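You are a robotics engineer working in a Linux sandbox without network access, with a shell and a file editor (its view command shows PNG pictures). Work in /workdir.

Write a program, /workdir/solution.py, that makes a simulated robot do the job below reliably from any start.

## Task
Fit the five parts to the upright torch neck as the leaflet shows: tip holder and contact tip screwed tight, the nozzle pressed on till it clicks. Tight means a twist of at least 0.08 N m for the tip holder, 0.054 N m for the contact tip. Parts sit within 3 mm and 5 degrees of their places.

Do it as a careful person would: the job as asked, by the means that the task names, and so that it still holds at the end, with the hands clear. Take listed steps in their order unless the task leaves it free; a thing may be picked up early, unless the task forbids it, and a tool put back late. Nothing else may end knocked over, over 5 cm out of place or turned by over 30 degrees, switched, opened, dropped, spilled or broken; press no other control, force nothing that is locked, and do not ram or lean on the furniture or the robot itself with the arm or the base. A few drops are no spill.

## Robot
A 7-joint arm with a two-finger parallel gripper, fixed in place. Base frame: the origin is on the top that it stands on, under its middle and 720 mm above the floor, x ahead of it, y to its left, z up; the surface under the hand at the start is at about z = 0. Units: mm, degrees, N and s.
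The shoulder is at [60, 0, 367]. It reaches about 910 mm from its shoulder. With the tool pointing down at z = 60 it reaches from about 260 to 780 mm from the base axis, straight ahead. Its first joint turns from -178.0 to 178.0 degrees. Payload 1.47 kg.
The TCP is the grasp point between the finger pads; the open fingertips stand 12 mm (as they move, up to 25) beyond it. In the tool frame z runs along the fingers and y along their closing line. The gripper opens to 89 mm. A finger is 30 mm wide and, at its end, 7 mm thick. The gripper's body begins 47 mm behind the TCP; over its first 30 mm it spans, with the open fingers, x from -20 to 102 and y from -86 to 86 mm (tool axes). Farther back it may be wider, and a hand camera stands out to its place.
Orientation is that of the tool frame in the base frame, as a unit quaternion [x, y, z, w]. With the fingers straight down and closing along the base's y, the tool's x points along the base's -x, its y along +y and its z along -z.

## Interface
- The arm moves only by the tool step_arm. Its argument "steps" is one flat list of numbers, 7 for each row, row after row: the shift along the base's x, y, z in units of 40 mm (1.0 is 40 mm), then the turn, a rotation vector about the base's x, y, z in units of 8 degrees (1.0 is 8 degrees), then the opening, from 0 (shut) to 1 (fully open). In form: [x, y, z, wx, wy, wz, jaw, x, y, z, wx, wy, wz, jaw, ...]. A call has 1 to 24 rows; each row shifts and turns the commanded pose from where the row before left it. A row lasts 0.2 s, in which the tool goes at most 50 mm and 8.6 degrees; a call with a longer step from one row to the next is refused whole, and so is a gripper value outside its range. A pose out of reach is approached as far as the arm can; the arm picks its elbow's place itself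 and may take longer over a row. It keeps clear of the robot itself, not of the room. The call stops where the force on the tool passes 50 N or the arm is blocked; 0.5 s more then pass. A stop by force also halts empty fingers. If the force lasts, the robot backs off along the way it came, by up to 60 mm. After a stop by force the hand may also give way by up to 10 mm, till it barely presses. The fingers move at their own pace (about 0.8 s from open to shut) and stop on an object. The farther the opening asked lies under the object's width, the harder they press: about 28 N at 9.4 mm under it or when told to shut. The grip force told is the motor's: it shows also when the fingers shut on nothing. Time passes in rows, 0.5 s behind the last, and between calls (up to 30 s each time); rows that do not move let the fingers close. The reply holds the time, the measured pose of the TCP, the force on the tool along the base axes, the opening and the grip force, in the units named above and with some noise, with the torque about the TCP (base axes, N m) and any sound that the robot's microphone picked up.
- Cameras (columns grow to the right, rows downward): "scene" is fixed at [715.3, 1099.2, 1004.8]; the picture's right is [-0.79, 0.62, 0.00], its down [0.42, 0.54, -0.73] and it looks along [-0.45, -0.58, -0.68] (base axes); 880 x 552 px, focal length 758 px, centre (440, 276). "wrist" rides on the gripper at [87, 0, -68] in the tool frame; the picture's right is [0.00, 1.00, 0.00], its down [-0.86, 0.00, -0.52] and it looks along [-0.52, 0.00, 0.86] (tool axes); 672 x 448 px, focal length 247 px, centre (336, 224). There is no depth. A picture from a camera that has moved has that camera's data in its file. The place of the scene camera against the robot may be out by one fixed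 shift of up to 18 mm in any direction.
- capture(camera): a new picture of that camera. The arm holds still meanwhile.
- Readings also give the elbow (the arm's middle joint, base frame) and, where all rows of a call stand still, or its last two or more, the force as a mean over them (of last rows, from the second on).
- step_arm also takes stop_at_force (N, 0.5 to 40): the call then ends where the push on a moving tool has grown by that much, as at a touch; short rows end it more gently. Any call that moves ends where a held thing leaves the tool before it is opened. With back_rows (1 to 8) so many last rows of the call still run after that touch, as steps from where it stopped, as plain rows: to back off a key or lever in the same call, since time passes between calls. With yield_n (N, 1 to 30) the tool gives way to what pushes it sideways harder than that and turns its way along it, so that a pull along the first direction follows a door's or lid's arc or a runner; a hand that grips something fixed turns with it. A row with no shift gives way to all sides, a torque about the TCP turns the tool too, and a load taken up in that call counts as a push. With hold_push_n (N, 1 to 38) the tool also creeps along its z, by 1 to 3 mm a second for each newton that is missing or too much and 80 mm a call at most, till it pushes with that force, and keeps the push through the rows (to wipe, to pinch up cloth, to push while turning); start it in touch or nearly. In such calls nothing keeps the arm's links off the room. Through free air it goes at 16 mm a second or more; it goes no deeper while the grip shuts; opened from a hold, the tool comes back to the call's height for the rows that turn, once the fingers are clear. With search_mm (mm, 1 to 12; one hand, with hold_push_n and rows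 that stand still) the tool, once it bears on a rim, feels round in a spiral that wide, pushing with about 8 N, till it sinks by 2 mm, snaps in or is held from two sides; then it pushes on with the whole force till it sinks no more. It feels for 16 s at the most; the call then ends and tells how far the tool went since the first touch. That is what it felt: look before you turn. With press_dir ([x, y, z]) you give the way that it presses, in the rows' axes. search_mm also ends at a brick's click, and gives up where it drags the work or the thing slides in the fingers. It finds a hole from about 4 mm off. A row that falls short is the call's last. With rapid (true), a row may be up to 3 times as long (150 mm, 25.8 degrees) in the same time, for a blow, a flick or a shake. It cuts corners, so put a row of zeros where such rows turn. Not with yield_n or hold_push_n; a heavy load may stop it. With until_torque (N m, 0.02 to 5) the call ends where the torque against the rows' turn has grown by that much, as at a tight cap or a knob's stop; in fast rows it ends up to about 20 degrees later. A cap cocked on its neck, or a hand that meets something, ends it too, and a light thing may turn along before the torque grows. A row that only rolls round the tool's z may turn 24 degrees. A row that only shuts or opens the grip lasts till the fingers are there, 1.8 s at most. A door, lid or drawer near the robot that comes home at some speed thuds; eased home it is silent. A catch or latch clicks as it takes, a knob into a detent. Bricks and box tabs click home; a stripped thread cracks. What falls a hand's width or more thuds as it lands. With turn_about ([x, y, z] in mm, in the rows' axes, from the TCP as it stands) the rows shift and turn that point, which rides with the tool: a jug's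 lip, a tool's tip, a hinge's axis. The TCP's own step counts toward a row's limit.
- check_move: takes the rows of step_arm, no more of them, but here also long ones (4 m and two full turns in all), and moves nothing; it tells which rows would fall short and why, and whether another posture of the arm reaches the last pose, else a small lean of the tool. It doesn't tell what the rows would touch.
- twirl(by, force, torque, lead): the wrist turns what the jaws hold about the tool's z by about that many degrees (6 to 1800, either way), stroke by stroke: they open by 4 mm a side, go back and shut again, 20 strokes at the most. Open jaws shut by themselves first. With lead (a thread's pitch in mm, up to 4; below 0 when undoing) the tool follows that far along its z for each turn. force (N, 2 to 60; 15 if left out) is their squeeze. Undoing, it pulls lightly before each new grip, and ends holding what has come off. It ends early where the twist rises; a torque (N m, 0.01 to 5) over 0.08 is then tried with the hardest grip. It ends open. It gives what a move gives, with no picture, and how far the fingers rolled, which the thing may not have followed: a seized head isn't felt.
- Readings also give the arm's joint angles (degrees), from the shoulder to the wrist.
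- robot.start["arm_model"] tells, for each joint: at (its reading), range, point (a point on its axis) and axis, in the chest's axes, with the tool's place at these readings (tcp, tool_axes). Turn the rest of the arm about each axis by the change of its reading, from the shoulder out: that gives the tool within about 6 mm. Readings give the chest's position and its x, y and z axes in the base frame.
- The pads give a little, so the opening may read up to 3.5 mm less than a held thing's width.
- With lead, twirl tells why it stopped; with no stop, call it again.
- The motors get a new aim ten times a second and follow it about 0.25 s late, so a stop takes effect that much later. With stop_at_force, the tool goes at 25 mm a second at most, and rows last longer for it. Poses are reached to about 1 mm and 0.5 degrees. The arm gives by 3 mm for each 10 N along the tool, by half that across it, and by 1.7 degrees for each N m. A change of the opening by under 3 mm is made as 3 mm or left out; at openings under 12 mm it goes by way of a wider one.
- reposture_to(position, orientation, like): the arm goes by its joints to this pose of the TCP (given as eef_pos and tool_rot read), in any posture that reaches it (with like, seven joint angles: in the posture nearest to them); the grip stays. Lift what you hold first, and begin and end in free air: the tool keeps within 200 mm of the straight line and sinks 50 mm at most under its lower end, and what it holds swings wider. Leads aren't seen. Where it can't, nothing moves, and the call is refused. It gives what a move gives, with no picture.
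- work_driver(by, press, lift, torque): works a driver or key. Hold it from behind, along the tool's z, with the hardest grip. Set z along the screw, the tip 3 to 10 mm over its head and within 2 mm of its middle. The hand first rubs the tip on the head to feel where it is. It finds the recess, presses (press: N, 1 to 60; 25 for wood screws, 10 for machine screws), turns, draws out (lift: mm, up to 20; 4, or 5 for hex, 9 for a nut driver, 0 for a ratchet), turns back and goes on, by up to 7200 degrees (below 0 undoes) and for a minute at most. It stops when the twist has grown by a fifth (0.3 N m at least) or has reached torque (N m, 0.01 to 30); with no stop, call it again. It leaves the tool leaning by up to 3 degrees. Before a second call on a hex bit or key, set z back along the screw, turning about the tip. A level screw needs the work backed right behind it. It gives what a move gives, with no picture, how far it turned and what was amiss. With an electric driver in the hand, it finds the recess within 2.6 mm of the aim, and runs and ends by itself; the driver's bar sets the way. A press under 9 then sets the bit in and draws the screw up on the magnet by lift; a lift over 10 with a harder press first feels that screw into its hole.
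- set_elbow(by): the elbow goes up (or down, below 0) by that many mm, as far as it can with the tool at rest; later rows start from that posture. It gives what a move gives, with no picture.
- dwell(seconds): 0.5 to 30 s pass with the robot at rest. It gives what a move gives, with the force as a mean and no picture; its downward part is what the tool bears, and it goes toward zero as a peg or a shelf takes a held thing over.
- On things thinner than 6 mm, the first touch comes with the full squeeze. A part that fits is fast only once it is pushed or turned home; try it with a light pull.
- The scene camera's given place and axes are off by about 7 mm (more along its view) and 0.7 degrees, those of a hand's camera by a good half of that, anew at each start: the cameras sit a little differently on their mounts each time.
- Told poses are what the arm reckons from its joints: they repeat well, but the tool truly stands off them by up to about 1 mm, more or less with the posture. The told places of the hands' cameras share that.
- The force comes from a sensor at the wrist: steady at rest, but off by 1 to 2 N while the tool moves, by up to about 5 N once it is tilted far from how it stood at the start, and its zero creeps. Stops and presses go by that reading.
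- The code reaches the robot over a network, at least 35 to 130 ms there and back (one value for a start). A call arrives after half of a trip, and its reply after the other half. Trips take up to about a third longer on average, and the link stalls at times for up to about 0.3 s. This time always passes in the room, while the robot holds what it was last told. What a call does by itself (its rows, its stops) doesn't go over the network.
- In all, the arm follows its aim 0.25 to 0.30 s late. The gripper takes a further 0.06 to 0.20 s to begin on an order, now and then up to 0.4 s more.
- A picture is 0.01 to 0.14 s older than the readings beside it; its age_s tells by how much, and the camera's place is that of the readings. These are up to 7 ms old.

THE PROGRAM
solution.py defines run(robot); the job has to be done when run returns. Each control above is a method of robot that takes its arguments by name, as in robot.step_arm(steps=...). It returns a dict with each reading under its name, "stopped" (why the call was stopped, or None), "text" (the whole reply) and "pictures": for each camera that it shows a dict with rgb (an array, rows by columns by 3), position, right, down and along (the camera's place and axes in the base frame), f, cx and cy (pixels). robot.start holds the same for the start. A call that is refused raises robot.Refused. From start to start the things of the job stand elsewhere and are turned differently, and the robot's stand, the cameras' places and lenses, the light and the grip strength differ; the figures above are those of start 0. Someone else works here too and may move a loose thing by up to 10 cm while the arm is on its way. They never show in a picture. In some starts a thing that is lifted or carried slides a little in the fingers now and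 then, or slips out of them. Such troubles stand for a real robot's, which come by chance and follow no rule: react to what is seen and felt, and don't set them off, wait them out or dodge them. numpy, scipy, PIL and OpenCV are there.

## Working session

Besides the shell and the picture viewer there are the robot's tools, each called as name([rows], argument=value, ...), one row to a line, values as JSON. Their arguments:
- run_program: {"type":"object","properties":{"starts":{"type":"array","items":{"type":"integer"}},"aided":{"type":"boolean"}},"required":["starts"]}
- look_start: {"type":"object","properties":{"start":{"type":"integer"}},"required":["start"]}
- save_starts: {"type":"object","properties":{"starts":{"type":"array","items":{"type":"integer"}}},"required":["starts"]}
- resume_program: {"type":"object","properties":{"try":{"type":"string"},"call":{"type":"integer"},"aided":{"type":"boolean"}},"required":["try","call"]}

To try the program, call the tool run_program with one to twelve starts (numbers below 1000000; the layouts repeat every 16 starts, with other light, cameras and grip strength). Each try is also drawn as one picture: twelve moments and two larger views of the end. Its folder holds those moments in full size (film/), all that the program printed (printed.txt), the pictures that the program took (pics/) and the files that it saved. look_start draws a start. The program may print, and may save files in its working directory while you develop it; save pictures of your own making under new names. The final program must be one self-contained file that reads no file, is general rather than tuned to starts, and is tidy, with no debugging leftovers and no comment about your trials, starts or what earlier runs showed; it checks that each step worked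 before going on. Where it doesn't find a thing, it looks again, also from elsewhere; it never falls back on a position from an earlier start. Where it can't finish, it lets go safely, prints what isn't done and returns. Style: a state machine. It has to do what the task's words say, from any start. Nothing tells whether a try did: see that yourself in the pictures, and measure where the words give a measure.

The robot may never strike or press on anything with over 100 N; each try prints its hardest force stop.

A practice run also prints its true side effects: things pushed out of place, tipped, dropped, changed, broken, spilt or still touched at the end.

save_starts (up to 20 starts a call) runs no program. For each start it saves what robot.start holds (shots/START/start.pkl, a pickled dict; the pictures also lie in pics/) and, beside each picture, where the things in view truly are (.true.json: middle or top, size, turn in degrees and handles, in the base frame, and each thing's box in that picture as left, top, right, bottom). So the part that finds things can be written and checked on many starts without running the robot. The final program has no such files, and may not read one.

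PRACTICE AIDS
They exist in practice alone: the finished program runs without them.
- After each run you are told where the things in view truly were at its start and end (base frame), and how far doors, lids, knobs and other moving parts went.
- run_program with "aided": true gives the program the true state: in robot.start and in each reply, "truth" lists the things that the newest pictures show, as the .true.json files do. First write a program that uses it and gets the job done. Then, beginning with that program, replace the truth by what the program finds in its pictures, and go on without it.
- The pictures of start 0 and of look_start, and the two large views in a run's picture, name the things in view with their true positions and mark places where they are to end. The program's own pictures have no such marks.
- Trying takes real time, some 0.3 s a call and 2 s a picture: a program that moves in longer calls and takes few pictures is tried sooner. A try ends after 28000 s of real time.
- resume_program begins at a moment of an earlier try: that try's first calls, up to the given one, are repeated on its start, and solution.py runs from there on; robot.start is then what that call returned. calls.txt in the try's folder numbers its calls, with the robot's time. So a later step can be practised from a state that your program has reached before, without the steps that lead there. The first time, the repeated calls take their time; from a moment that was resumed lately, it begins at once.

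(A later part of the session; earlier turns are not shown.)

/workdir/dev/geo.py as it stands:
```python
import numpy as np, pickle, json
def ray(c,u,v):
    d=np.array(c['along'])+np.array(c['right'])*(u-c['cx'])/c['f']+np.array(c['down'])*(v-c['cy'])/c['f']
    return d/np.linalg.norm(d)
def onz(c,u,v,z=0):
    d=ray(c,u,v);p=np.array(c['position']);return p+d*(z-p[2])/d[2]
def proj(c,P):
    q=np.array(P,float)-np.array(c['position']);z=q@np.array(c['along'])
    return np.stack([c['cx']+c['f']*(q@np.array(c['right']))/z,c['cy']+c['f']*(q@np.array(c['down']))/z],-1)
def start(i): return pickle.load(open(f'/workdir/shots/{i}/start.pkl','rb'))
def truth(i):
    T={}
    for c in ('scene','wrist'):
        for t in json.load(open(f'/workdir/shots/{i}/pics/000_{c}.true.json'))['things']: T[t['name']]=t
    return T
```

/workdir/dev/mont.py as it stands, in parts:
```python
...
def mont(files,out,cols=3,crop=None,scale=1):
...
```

View /workdir/start0/pics/000_scene.png

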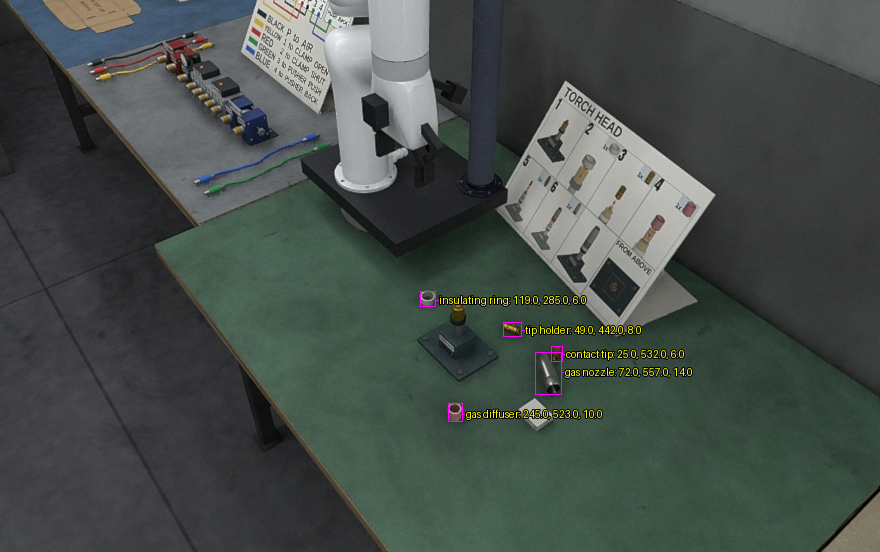

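View /workdir/start0/pics/000_wrist.png

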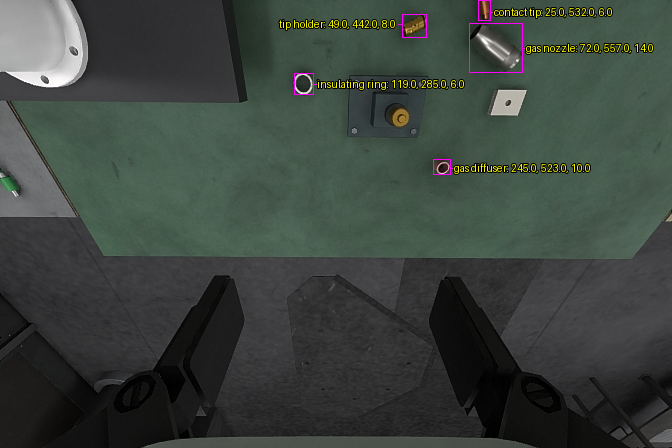

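```bash
cd /workdir; cat > dev/m16.py <<'E'
import sys;sys.path.insert(0,'dev')
from geo import *;from mont import *
from PIL import Image,ImageDraw
ims=[]
for i in range(16):
    s=start(i);im=Image.fromarray(s['pictures']['scene']['rgb']).resize((550,345));ImageDraw.Draw(im).text((3,3),str(i),fill=(255,255,0));ims.append(im)
    T=truth(i);print(i,np.round(s['eef_pos']),[(k.split()[-1],[int(x) for x in t['centre'][:2]],int(t['yaw']),t['tilt']) for k,t in T.items()])
mont(ims,'pics/m16.png',4)
E
python dev/m16.py; ls runs/007_start0 runs/006_start0 runs/005_start0; cat runs/007_start0/printed.txt | cut -c1-260 | head -120
```

```text
0 [196. 335. 372.] [('ring', [119, 285], 78, 0), ('diffuser', [245, 523], -129, 0), ('holder', [49, 442], 113, 90), ('tip', [25, 532], 116, 90), ('nozzle', [72, 557], -28, 90)]
1 [384. 370. 369.] [('ring', [280, 227], 76, 0), ('diffuser', [568, 196], -104, 0), ('holder', [224, 77], 23, 90), ('tip', [312, 100], 56, 90), ('nozzle', [633, 248], -33, 90), ('leaflet', [211, 416], 45, 0)]
2 [476. 223. 384.] [('ring', [324, 426], 178, 0), ('diffuser', [560, 482], 160, 0), ('holder', [423, 108], 13, 90), ('tip', [225, 354], -88, 90), ('nozzle', [663, 266], -44, 90), ('leaflet', [504, -54], -176, 0)]
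3 [ 447. -119.  322.] [('ring', [649, 402], -54, 0), ('diffuser', [382, 276], 26, 0), ('holder', [438, 20], 71, 90), ('tip', [367, 136], -20, 90), ('nozzle', [639, 159], 162, 90), ('leaflet', [680, -42], -139, 0)]
4 [453. -97. 379.] [('ring', [526, 98], -125, 0), ('diffuser', [386, 174], 36, 0), ('holder', [406, 269], -115, 90), ('tip', [394, 15], -156, 90), ('nozzle', [636, 323], -7, 90), ('leaflet', [687, -56], -148, 0)]
5 [458. -68. 395.] [('ring', [521, -462], -129, 0), ('diffuser', [297, -309], 176, 0), ('holder', [459, -147], 30, 90), ('tip', [341, -173], -122, 90), ('nozzle', [437, -413], -148, 90)]
6 [428.   7. 340.] [('ring', [449, -168], -41, 0), ('diffuser', [362, -380], 163, 0), ('holder', [496, -336], 23, 90), ('tip', [396, -331], -91, 106), ('nozzle', [278, -279], -94, 90)]
7 [264. 304. 363.] [('ring', [206, 305], 151, 0), ('diffuser', [264, 287], -88, 0), ('holder', [294, 545], 72, 90), ('tip', [332, 673], -101, 90), ('nozzle', [311, 604], 168, 90)]
8 [-82. 443. 384.] [('ring', [115, 392], 114, 0), ('diffuser', [278, 354], -128, 0), ('holder', [211, 317], -161, 90), ('tip', [162, 475], 140, 90), ('nozzle', [239, 730], -139, 90), ('leaflet', [-70, 542], 103, 0)]
9 [370. 128. 385.] [('ring', [375, 226], -82, 0), ('diffuser', [204, 331], 113, 0), ('holder', [314, 332], -76, 90), ('tip', [433, 587], -93, 90), ('nozzle', [332, 472], -57, 90)]
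10 [320. 399. 373.] [('ring', [320, 103], 60, 0), ('diffuser', [323, 268], 30, 0), ('holder', [443, 288], -149, 90), ('tip', [539, 108], 56, 90), ('nozzle', [733, 169], -19, 90)]
11 [510.   4. 383.] [('ring', [222, 392], -142, 0), ('diffuser', [431, 263], -161, 0), ('holder', [469, 423], -47, 90), ('tip', [396, 216], -167, 90), ('nozzle', [415, 335], -136, 90), ('leaflet', [448, 51], -143, 0)]
12 [ 354. -288.  372.] [('ring', [481, -312], -145, 0), ('diffuser', [702, -216], -109, 0), ('holder', [377, 61], 91, 90), ('tip', [379, -141], 160, 90), ('nozzle', [382, -255], 129, 90), ('leaflet', [219, -391], 130, 0)]
13 [ 188. -400.  320.] [('ring', [520, -296], -125, 0), ('diffuser', [592, -340], -79, 0), ('holder', [339, -348], 30, 90), ('tip', [383, -129], 109, 90), ('nozzle', [658, -232], 12, 90)]
14 [439. 198. 359.] [('ring', [442, 135], -155, 0), ('diffuser', [267, 91], -57, 0), ('holder', [509, 407], -26, 90), ('tip', [623, 98], -17, 90), ('nozzle', [429, 322], 26, 90), ('leaflet', [244, 495], 45, 0)]
15 [214. 350. 314.] [('ring', [487, 132], -110, 0), ('diffuser', [589, 217], 89, 0), ('holder', [352, 401], 35, 90), ('tip', [422, 163], 112, 90), ('nozzle', [537, 217], -86, 90)]
runs/005_start0:
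cal150_-135.pkl
cal150_-45.pkl
cal150_135.pkl
cal150_45.pkl
cal260_-135.pkl
cal260_-45.pkl
cal260_135.pkl
cal260_45.pkl
calls.txt
diff1.pkl
film
film.png
hold1.pkl
leaf1.pkl
leaf2.pkl
leaf3.pkl
noz1.pkl
noz2.pkl
pics
printed.txt
ring1.pkl
s1.pkl
s2.pkl
s3.pkl
s4.pkl
solution.py
tip1.pkl
tip2.pkl

runs/006_start0:
01_ring.pkl
02_in_ring.pkl
03_over.pkl
04_ringon.pkl
05_ringdone.pkl
06_hold.pkl
07_hold.pkl
08_hold.pkl
09_pre.pkl
10_in_hold.pkl
11_in_hold.pkl
12_stood.pkl
13_released.pkl
14_hold.pkl
15_in_hold.pkl
16_over.pkl
17_onstud.pkl
18_tw1.pkl
19_tw2.pkl
20_done.pkl
calls.txt
film
film.png
pics
printed.txt
solution.py

runs/007_start0:
01_ring.pkl
02_neck.pkl
03_ringon.pkl
04_ringdone.pkl
05_diff.pkl
06_neck.pkl
07_diffon.pkl
08_diffdone.pkl
09_tip.pkl
10_tip.pkl
11_tip.pkl
12_held.pkl
13_stood.pkl
14_released.pkl
15_tip.pkl
16_over.pkl
17_inholder.pkl
18_tw1.pkl
19_done.pkl
20_noz.pkl
21_noz.pkl
22_noz.pkl
23_held.pkl
24_stood.pkl
25_released.pkl
26_noz.pkl
27_over.pkl
28_on.pkl
29_pressed.pkl
30_end.pkl
calls.txt
film
film.png
pics
printed.txt
snoz.pkl
solution.py
stip.pkl
swing [ 63. -14.  -0. 155.  -0.  39.   3.] t 172.9 [210.9, 292.6, 200.1] e [-0.1 -0.4  0.1] [ 0.17 -0.3   0.1 ] F [0.2, 0.1, -0.2] M [-0.02, 0.03, 0.01] w 39.9 0.1 [ 63 -15  -1 156   0  39   3]  
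fit ring [210.41 292.7 ] res 0.03
 t 176.4 [210.6, 292.3, 27.0] e [ 0.19 -0.4   0.  ] [0.  0.  0.1] F [0.1, 0.1, -0.5] M [-0.02, 0.01, 0.01] w 44.8 0.0 [ 62  24   0 155  -1   2   4]  
grip t 179.3 [210.5, 292.1, 26.9] e [ 0.09 -0.6  -0.1 ] [0.  0.  0.1] F [0.1, 0.1, -0.5] M [-0.01, 0.02, 0.01] w 27.6 27.9 [ 62  24   0 155  -1   2   4]  ['mean force: [0.04, -0.02, -0.51]']
neck [152.08 416.77] 0.31137662315313985
 t 184.9 [151.3, 416.1, 142.3] e [-0.4 -0.3  0.3] [0.  0.  0.1] F [0.1, 0.3, -0.2] M [-0.04, 0.01, 0.0] w 27.6 28.1 [ 71  11   6 138  -2  31  19]  
touch t 187.2 [151.7, 416.0, 137.3] e [0. 0. 0.] [0. 0. 0.] F [0.1, -0.2, -0.3] M [-0.04, 0.0, 0.0] w 27.6 27.8 [ 71  12   6 138  -3  30  20] stopped in row 9: the force on the tool changed by 
 t 189.7 [151.7, 416.0, 137.2] e [ 0.   0.  -0.1] [0. 0. 0.] F [-0.2, 0.2, -0.3] M [-0.04, -0.01, 0.0] w 41.6 0.1 [ 71  12   6 138  -3  30  20]  ['mean force: [-0.09, 0.13, -0.32]']
fit diff [244.83 525.43] res 0.19
 t 195.9 [244.9, 525.8, 30.2] e [0.07 0.37 0.2 ] [0. 0. 0.] F [-0.2, 0.3, -0.3] M [-0.04, -0.03, 0.01] w 41.6 0.0 [ 68  45   3 105  -4  30  13]  
grip t 198.8 [244.8, 525.8, 30.3] e [-0.03  0.37  0.3 ] [0. 0. 0.] F [-0.3, 0.3, -0.1] M [-0.04, -0.03, 0.01] w 21.7 27.9 [ 68  45   3 105  -4  30  13]  ['mean force: [-0.22, 0.26, -0.15]']
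neck [151.58 416.38] 0.23347583040367237
 t 204.2 [151.3, 416.3, 172.6] e [-0.4 -0.1 -0.4] [-0.04 -0.16 -0.  ] F [0.1, 0.4, -0.2] M [-0.07, 0.02, 0.01] w 21.7 28.0 [ 68   7   9 137  -2  36  19]  
touch t 206.2 [151.3, 417.2, 169.6] e [0. 0. 0.] [0. 0. 0.] F [0.3, 0.0, 0.1] M [-0.02, 0.05, 0.01] w 21.7 28.2 [ 68   8   9 137  -2  35  19] stopped in row 7: the force on the tool changed by 
 t 208.6 [151.3, 417.2, 169.6] e [0. 0. 0.] [0. 0. 0.] F [0.3, 0.0, -0.2] M [-0.02, 0.04, 0.0] w 35.7 0.1 [ 68   8   9 137  -2  35  19]  ['mean force: [0.27, -0.01, -0.3]']
swing [ 95.  22.  -0. 113.   0.  46.  69.] t 211.5 [18.3, 529.8, 190.0] e [ 0.31 -0.25  0.  ] [-0.11 -0.03 -0.03] F [0.5, 0.0, 0.0] M [0.01, 0.07, 0.01] w 35.7 0.2 [ 93  22   2 113  -1  46  69]  
fit tip [ 39.76 540.7  205.94] res 0.21
 t 214.9 [18.4, 530.3, 26.8] e [ 0.23  0.1  -0.2 ] [-0.14  0.09 -0.06] F [0.4, 0.1, -0.3] M [-0.01, 0.06, 0.0] w 23.4 0.0 [ 93  42   2 112  -2  26  70]  
grip t 217.2 [18.4, 530.2, 26.7] e [ 0.23  0.   -0.3 ] [-0.14  0.09 -0.06] F [0.5, 0.0, -0.3] M [0.0, 0.08, 0.01] w 11.9 28.1 [ 93  42   2 112  -2  26  70]  ['mean force: [0.43, -0.01, -0.37]']
 t 219.0 [18.5, 529.6, 197.0] e [ 0.33 -0.6   0.  ] [-0.14  0.09 -0.06] F [0.2, 0.1, -0.5] M [-0.02, 0.03, 0.0] w 11.9 28.0 [ 91  21   4 112  -2  47  70]  
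swing [ 61.  13.  -0. 124.   0.  43. -71.] t 222.6 [300.1, 419.7, 197.1] e [ 0.1 -0.3  0.1] [-0.05 -0.1  -0.13] F [0.5, 0.0, -0.2] M [-0.01, 0.08, 0.01] w 11.9 27.6 [ 56  13   4 124  -2  43 -70]  
touch t 226.7 [299.8, 420.0, 26.8] e [0. 0. 0.] [0. 0. 0.] F [0.3, -0.4, 0.3] M [0.03, 0.06, 0.02] w 11.9 27.8 [ 58  37   2 123  -3  20 -68] stopped in row 9: the force on the tool changed by 
fit tip [284.36 439.09 310.9 ] res 0.16
swing [  34.   45.   -0.  115.   76.   72. -159.] t 233.6 [307.5, 412.1, 85.1] e [-0.14 -0.11  0.33] [-0.1  -0.12 -0.22] F [1.9, -0.8, 0.7] M [-0.1, -0.01, 0.14] w 23.4 0.1 [  32   44    2  116   75   70 -159]  
fit tip [284.64 438.53 310.37] res 0.10
touch t 237.8 [307.5, 412.3, 24.8] e [-0.14  0.09  0.03] [-0.08 -0.02 -0.04] F [2.6, -0.7, 0.9] M [-0.12, 0.02, 0.21] w 23.4 0.0 [  31   55    3  110   75   68 -163]  
grip t 241.2 [307.5, 412.3, 24.9] e [-0.14  0.09  0.13] [-0.08 -0.02 -0.04] F [2.5, -0.8, 1.0] M [-0.13, 0.0, 0.19] w 11.9 27.7 [  31   55    3  110   75   68 -163]  ['mean force: [2.51, -0.74, 0.93]']
swing [ 69.  34.  -0. 112. -27.  47. -41.] t 246.5 [287.2, 434.4, 85.9] e [-0.44  0.13  0.34] [-0.01 -0.05  0.11] F [-0.4, 0.6, -0.4] M [-0.07, -0.04, 0.0] w 11.9 27.7 [ 68  34   1 112 -27  48 -41]  
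touch t 251.7 [287.8, 434.2, 33.7] e [0. 0. 0.] [0. 0. 0.] F [-0.5, 0.6, 0.6] M [-0.09, -0.05, 0.0] w 11.9 28.1 [ 68  42   0 110 -30  42 -38] stopped in row 14: the force on the tool changed b 
swing [ 60.  29.  -0. 125.   0.  26.   0.] t 257.1 [300.7, 420.1, 80.2] e [0.7 0.1 0.2] [ 0.06 -0.1  -0.25] F [0.5, 0.4, -0.2] M [-0.06, 0.08, 0.02] w 30.1 0.1 [ 60  29   0 125   0  26   1]  
fit tip [300.52 420.53] res 0.08
grip t 262.5 [300.2, 420.4, 35.6] e [-0.32 -0.13 -0.4 ] [ 0.06 -0.1  -0.1 ] F [0.0, 0.3, -0.1] M [-0.06, 0.01, 0.02] w 11.9 28.1 [ 60  36   0 124  -1  21   1]  ['mean force: [-0.03, 0.26, -0.15]']
 t 267.3 [151.5, 416.4, 179.0] e [-0.2  0.   0. ] [ 0.06 -0.1  -0.1 ] F [0.3, 0.3, 0.0] M [-0.06, 0.04, 0.01] w 11.9 27.8 [ 67   6  10 137  -2  37  19]  
touch t 270.5 [151.6, 416.4, 174.1] e [0. 0. 0.] [0. 0. 0.] F [0.5, 0.2, 0.2] M [-0.08, 0.04, 0.0] w 11.9 27.9 [ 67   7  10 137  -2  36  19] stopped in row 13: the force on the tool changed b 
 t 271.8 [151.6, 416.4, 174.1] e [0. 0. 0.] [0. 0. 0.] F [0.6, -0.2, -0.2] M [-0.07, 0.06, 0.0] w 11.9 27.9 [ 67   7  10 137  -2  36  20]  ['mean force: [0.58, -0.03, -0.07]']
twirl{'by': 1440, 'force': 20, 'torque': 0.08, 'lead': 1.25} t 331.8 [152.3, 414.9, 171.1] e [0. 0. 0.] [0. 0. 0.] F [0.0, 0.3, -0.1] M [-0.05, 0.0, 0.01] w 18.9 0.1 [ 59   8  19 137  -4  37 161]  ['mean force: [0.06, 0.3, -0.13]', 'fingers rolled: 1040.0', 's
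swing [ 89.  27.  -0. 105.   0.  49.  27.] t 336.6 [73.2, 562.0, 190.1] e [0.22 0.25 0.1 ] [0.1  0.06 0.16] F [0.2, 0.2, -0.2] M [-0.03, 0.02, 0.01] w 39.9 0.0 [ 89  26   0 105   0  48  26]  
fit noz [ 88.59 590.63 242.24] res 0.28
 t 340.0 [74.0, 561.9, 26.8] e [ 0.31 -0.41 -0.2 ] [0.1  0.06 0.02] F [0.1, 0.8, -0.1] M [-0.13, 0.02, 0.01] w 44.1 0.1 [ 89  46   0 104   1  30  26]  
grip t 342.5 [73.9, 561.9, 26.9] e [ 0.21 -0.41 -0.1 ] [ 0.1   0.06 -0.14] F [-0.1, 1.1, -0.1] M [-0.13, 0.02, 0.01] w 27.3 28.1 [ 89  46   0 104   1  30  26]  ['mean force: [-0.08, 0.89, -0.06]']
 t 344.4 [73.6, 562.5, 197.4] e [-0.09  0.19  0.4 ] [ 0.04  0.16 -0.14] F [-0.3, 0.9, -1.1] M [-0.13, -0.05, 0.01] w 27.3 28.0 [ 88  26   0 104   0  49  27]  
swing [ 61.  13.  -0. 124.   0.  43. -71.] t 347.1 [300.2, 419.9, 196.7] e [ 0.2 -0.1 -0.3] [-0.05 -0.1   0.07] F [0.0, 0.7, -1.2] M [-0.11, 0.0, 0.01] w 27.3 28.1 [ 58  13   2 124  -1  43 -70]  
touch t 351.2 [300.2, 420.4, 26.8] e [0. 0. 0.] [0. 0. 0.] F [-0.3, 0.0, -0.3] M [-0.02, -0.01, 0.03] w 27.3 27.7 [ 59  37   1 123  -2  20 -69] stopped in row 8: the force on the tool changed by 
fit noz [279.46 445.06 310.82] res 0.24
swing [  37.   40.   -0.  119.   74.   64. -156.] t 357.9 [309.5, 410.5, 86.6] e [-0.13  0.36 -0.39] [-0.01  0.07 -0.07] F [2.1, -0.2, 0.5] M [-0.1, 0.08, 0.2] w 43.8 0.1 [  34   40    2  119   73   62 -155]  
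fit noz [298.38 371.71 397.53] res 0.30
touch t 362.6 [309.5, 410.1, 26.6] e [-0.13 -0.04 -0.39] [-0.06  0.1  -0.16] F [1.7, -0.7, 0.5] M [-0.05, 0.06, 0.15] w 43.8 0.2 [  34   50    4  113   75   60 -160]  
grip t 366.2 [309.4, 409.9, 26.9] e [-0.23 -0.24 -0.09] [-0.06  0.1  -0.16] F [2.2, -0.3, 1.5] M [-0.09, 0.02, 0.16] w 27.3 28.6 [  34   50    4  113   75   60 -160]  ['mean force: [2.06, -0.42, 1.38]']
swing [ 72.  36.  -0. 108. -31.  56. -37.] t 371.4 [291.5, 429.8, 96.1] e [-0.01 -0.03 -0.05] [-0.11 -0.16 -0.01] F [-0.6, 0.8, -1.1] M [-0.1, -0.05, 0.01] w 27.3 28.1 [ 71  36   1 108 -32  57 -37]  
touch t 374.4 [291.1, 431.5, 54.8] e [0. 0. 0.] [0. 0. 0.] F [-1.1, 1.1, 0.4] M [-0.1, -0.05, 0.0] w 26.9 28.2 [ 71  42   0 106 -33  54 -34] stopped in row 4: the force on the tool changed by 
swing [ 60.  23.  -0. 126.   0.  31.   0.] t 379.7 [299.9, 420.4, 115.3] e [-0.1  0.4  0.3] [ 0.16 -0.04  0.  ] F [0.2, 0.7, -0.2] M [-0.1, 0.03, 0.01] w 45.5 0.1 [ 59  23   2 126  -1  31   1]  
fit noz [299.89 422.06] res 0.11
grip t 385.7 [299.7, 421.7, 44.7] e [-0.19 -0.36 -0.3 ] [ 0.16 -0.04  0.1 ] F [0.1, 0.6, 0.1] M [-0.09, 0.0, 0.01] w 28.0 27.6 [ 60  34   0 124   0  22   0]  ['mean force: [0.04, 0.5, 0.06]']
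touch t 394.6 [152.1, 416.1, 184.1] e [ 0.4 -0.3 -0.9] [ 0.06 -0.1   0.1 ] F [0.3, 0.4, -1.3] M [-0.06, 0.04, 0.01] w 27.6 27.8 [ 67   5  11 137  -2  38  19]  
touch t 397.6 [151.9, 416.4, 175.6] e [0. 0. 0.] [0. 0. 0.] F [0.2, 0.2, 0.2] M [-0.05, 0.02, 0.02] w 27.6 27.4 [ 67   6  11 137  -2  36  19] stopped in row 12: the force on the tool changed b 
push t 398.8 [151.9, 416.5, 175.5] e [0.  0.1 1.4] [-0.1  -0.06 -0.  ] F [-0.1, -0.5, 2.3] M [-0.1, -0.01, 0.01] w 27.6 28.1 [ 67   6  11 137  -2  36  19]  
push t 399.8 [151.8, 416.7, 175.5] e [-0.1  0.3  2.9] [-0.14 -0.21 -0.  ] F [-0.6, -2.3, 6.9] M [-0.19, -0.01, 0.0] w 27.6 27.7 [ 67   7  11 137  -2  36  19]  
push t 400.9 [151.9, 417.0, 175.5] e [0.  0.6 4.4] [-0.3  -0.17 -0.  ] F [-0.8, -3.2, 9.2] M [-0.27, -0.01, -0.01] w 27.6 27.6 [ 67   7  11 137  -2  36  19]  
push t 402.0 [151.8, 417.1, 175.5] e [-0.1  0.7  5.9] [-0.08 -0.31 -0.1 ] F [-0.1, -2.7, 10.4] M [-0.28, -0.04, 0.0] w 27.6 27.5 [ 67   7  11 137  -3  36  20]  
push t 403.1 [152.1, 417.5, 175.3] e [0.2 1.1 7.2] [-0.14 -0.21 -0.  ] F [-1.4, -3.3, 14.0] M [-0.31, -0.03, -0.01] w 27.6 28.2 [ 67   7  11 137  -3  36  20]  
push t 404.1 [152.5, 418.5, 175.0] e [0.6 2.1 8.4] [ 0.07 -0.35 -0.  ] F [-0.9, -3.0, 15.2] M [-0.31, -0.06, -0.01] w 27.6 27.8 [ 67   7  11 137  -3  36  20]  
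push t 405.2 [152.8, 419.8, 174.0] e [0.9 3.4 8.9] [ 0.29 -0.5  -0.1 ] F [0.1, -2.0, 16.2] M [-0.29, -0.08, 0.01] w 27.6 27.9 [ 67   7  11 137  -3  36  20]  
push t 406.2 [153.3, 420.5, 173.0] e [1.4 4.1 9.4] [ 0.39 -0.44 -0.  ] F [0.6, -1.0, 15.9] M [-0.26, -0.1, 0.04] w 27.3 28.0 [ 67   7  11 137  -3  35  20]  
push t 407.3 [153.5, 420.5, 172.5] e [ 1.6  4.1 10.4] [ 0.44 -0.54  0.06] F [0.0, -0.2, 16.3] M [-0.26, -0.08, 0.06] w 27.3 28.2 [ 67   7  11 137  -3  35  20]  
push t 408.3 [153.6, 420.9, 171.6] e [ 1.7  4.5 11. ] [ 0.5  -0.64 -0.  ] F [0.3, 0.0, 19.1] M [-0.3, -0.1, 0.03] w 27.3 27.8 [ 67   8  11 137  -3  35  20]  
push t 409.4 [153.5, 421.1, 171.4] e [ 1.6  4.7 12.3] [ 0.34 -0.59 -0.  ] F [0.1, -1.2, 21.3] M [-0.35, -0.1, 0.03] w 27.3 28.6 [ 67   8  11 137  -3  35  20]  
push t 410.4 [153.5, 421.3, 170.4] e [ 1.6  4.9 12.8] [ 0.5  -0.64 -0.  ] F [0.1, -0.8, 20.7] M [-0.27, -0.16, 0.03] w 26.9 27.9 [ 67   8  11 137  -3  35  20]  
```

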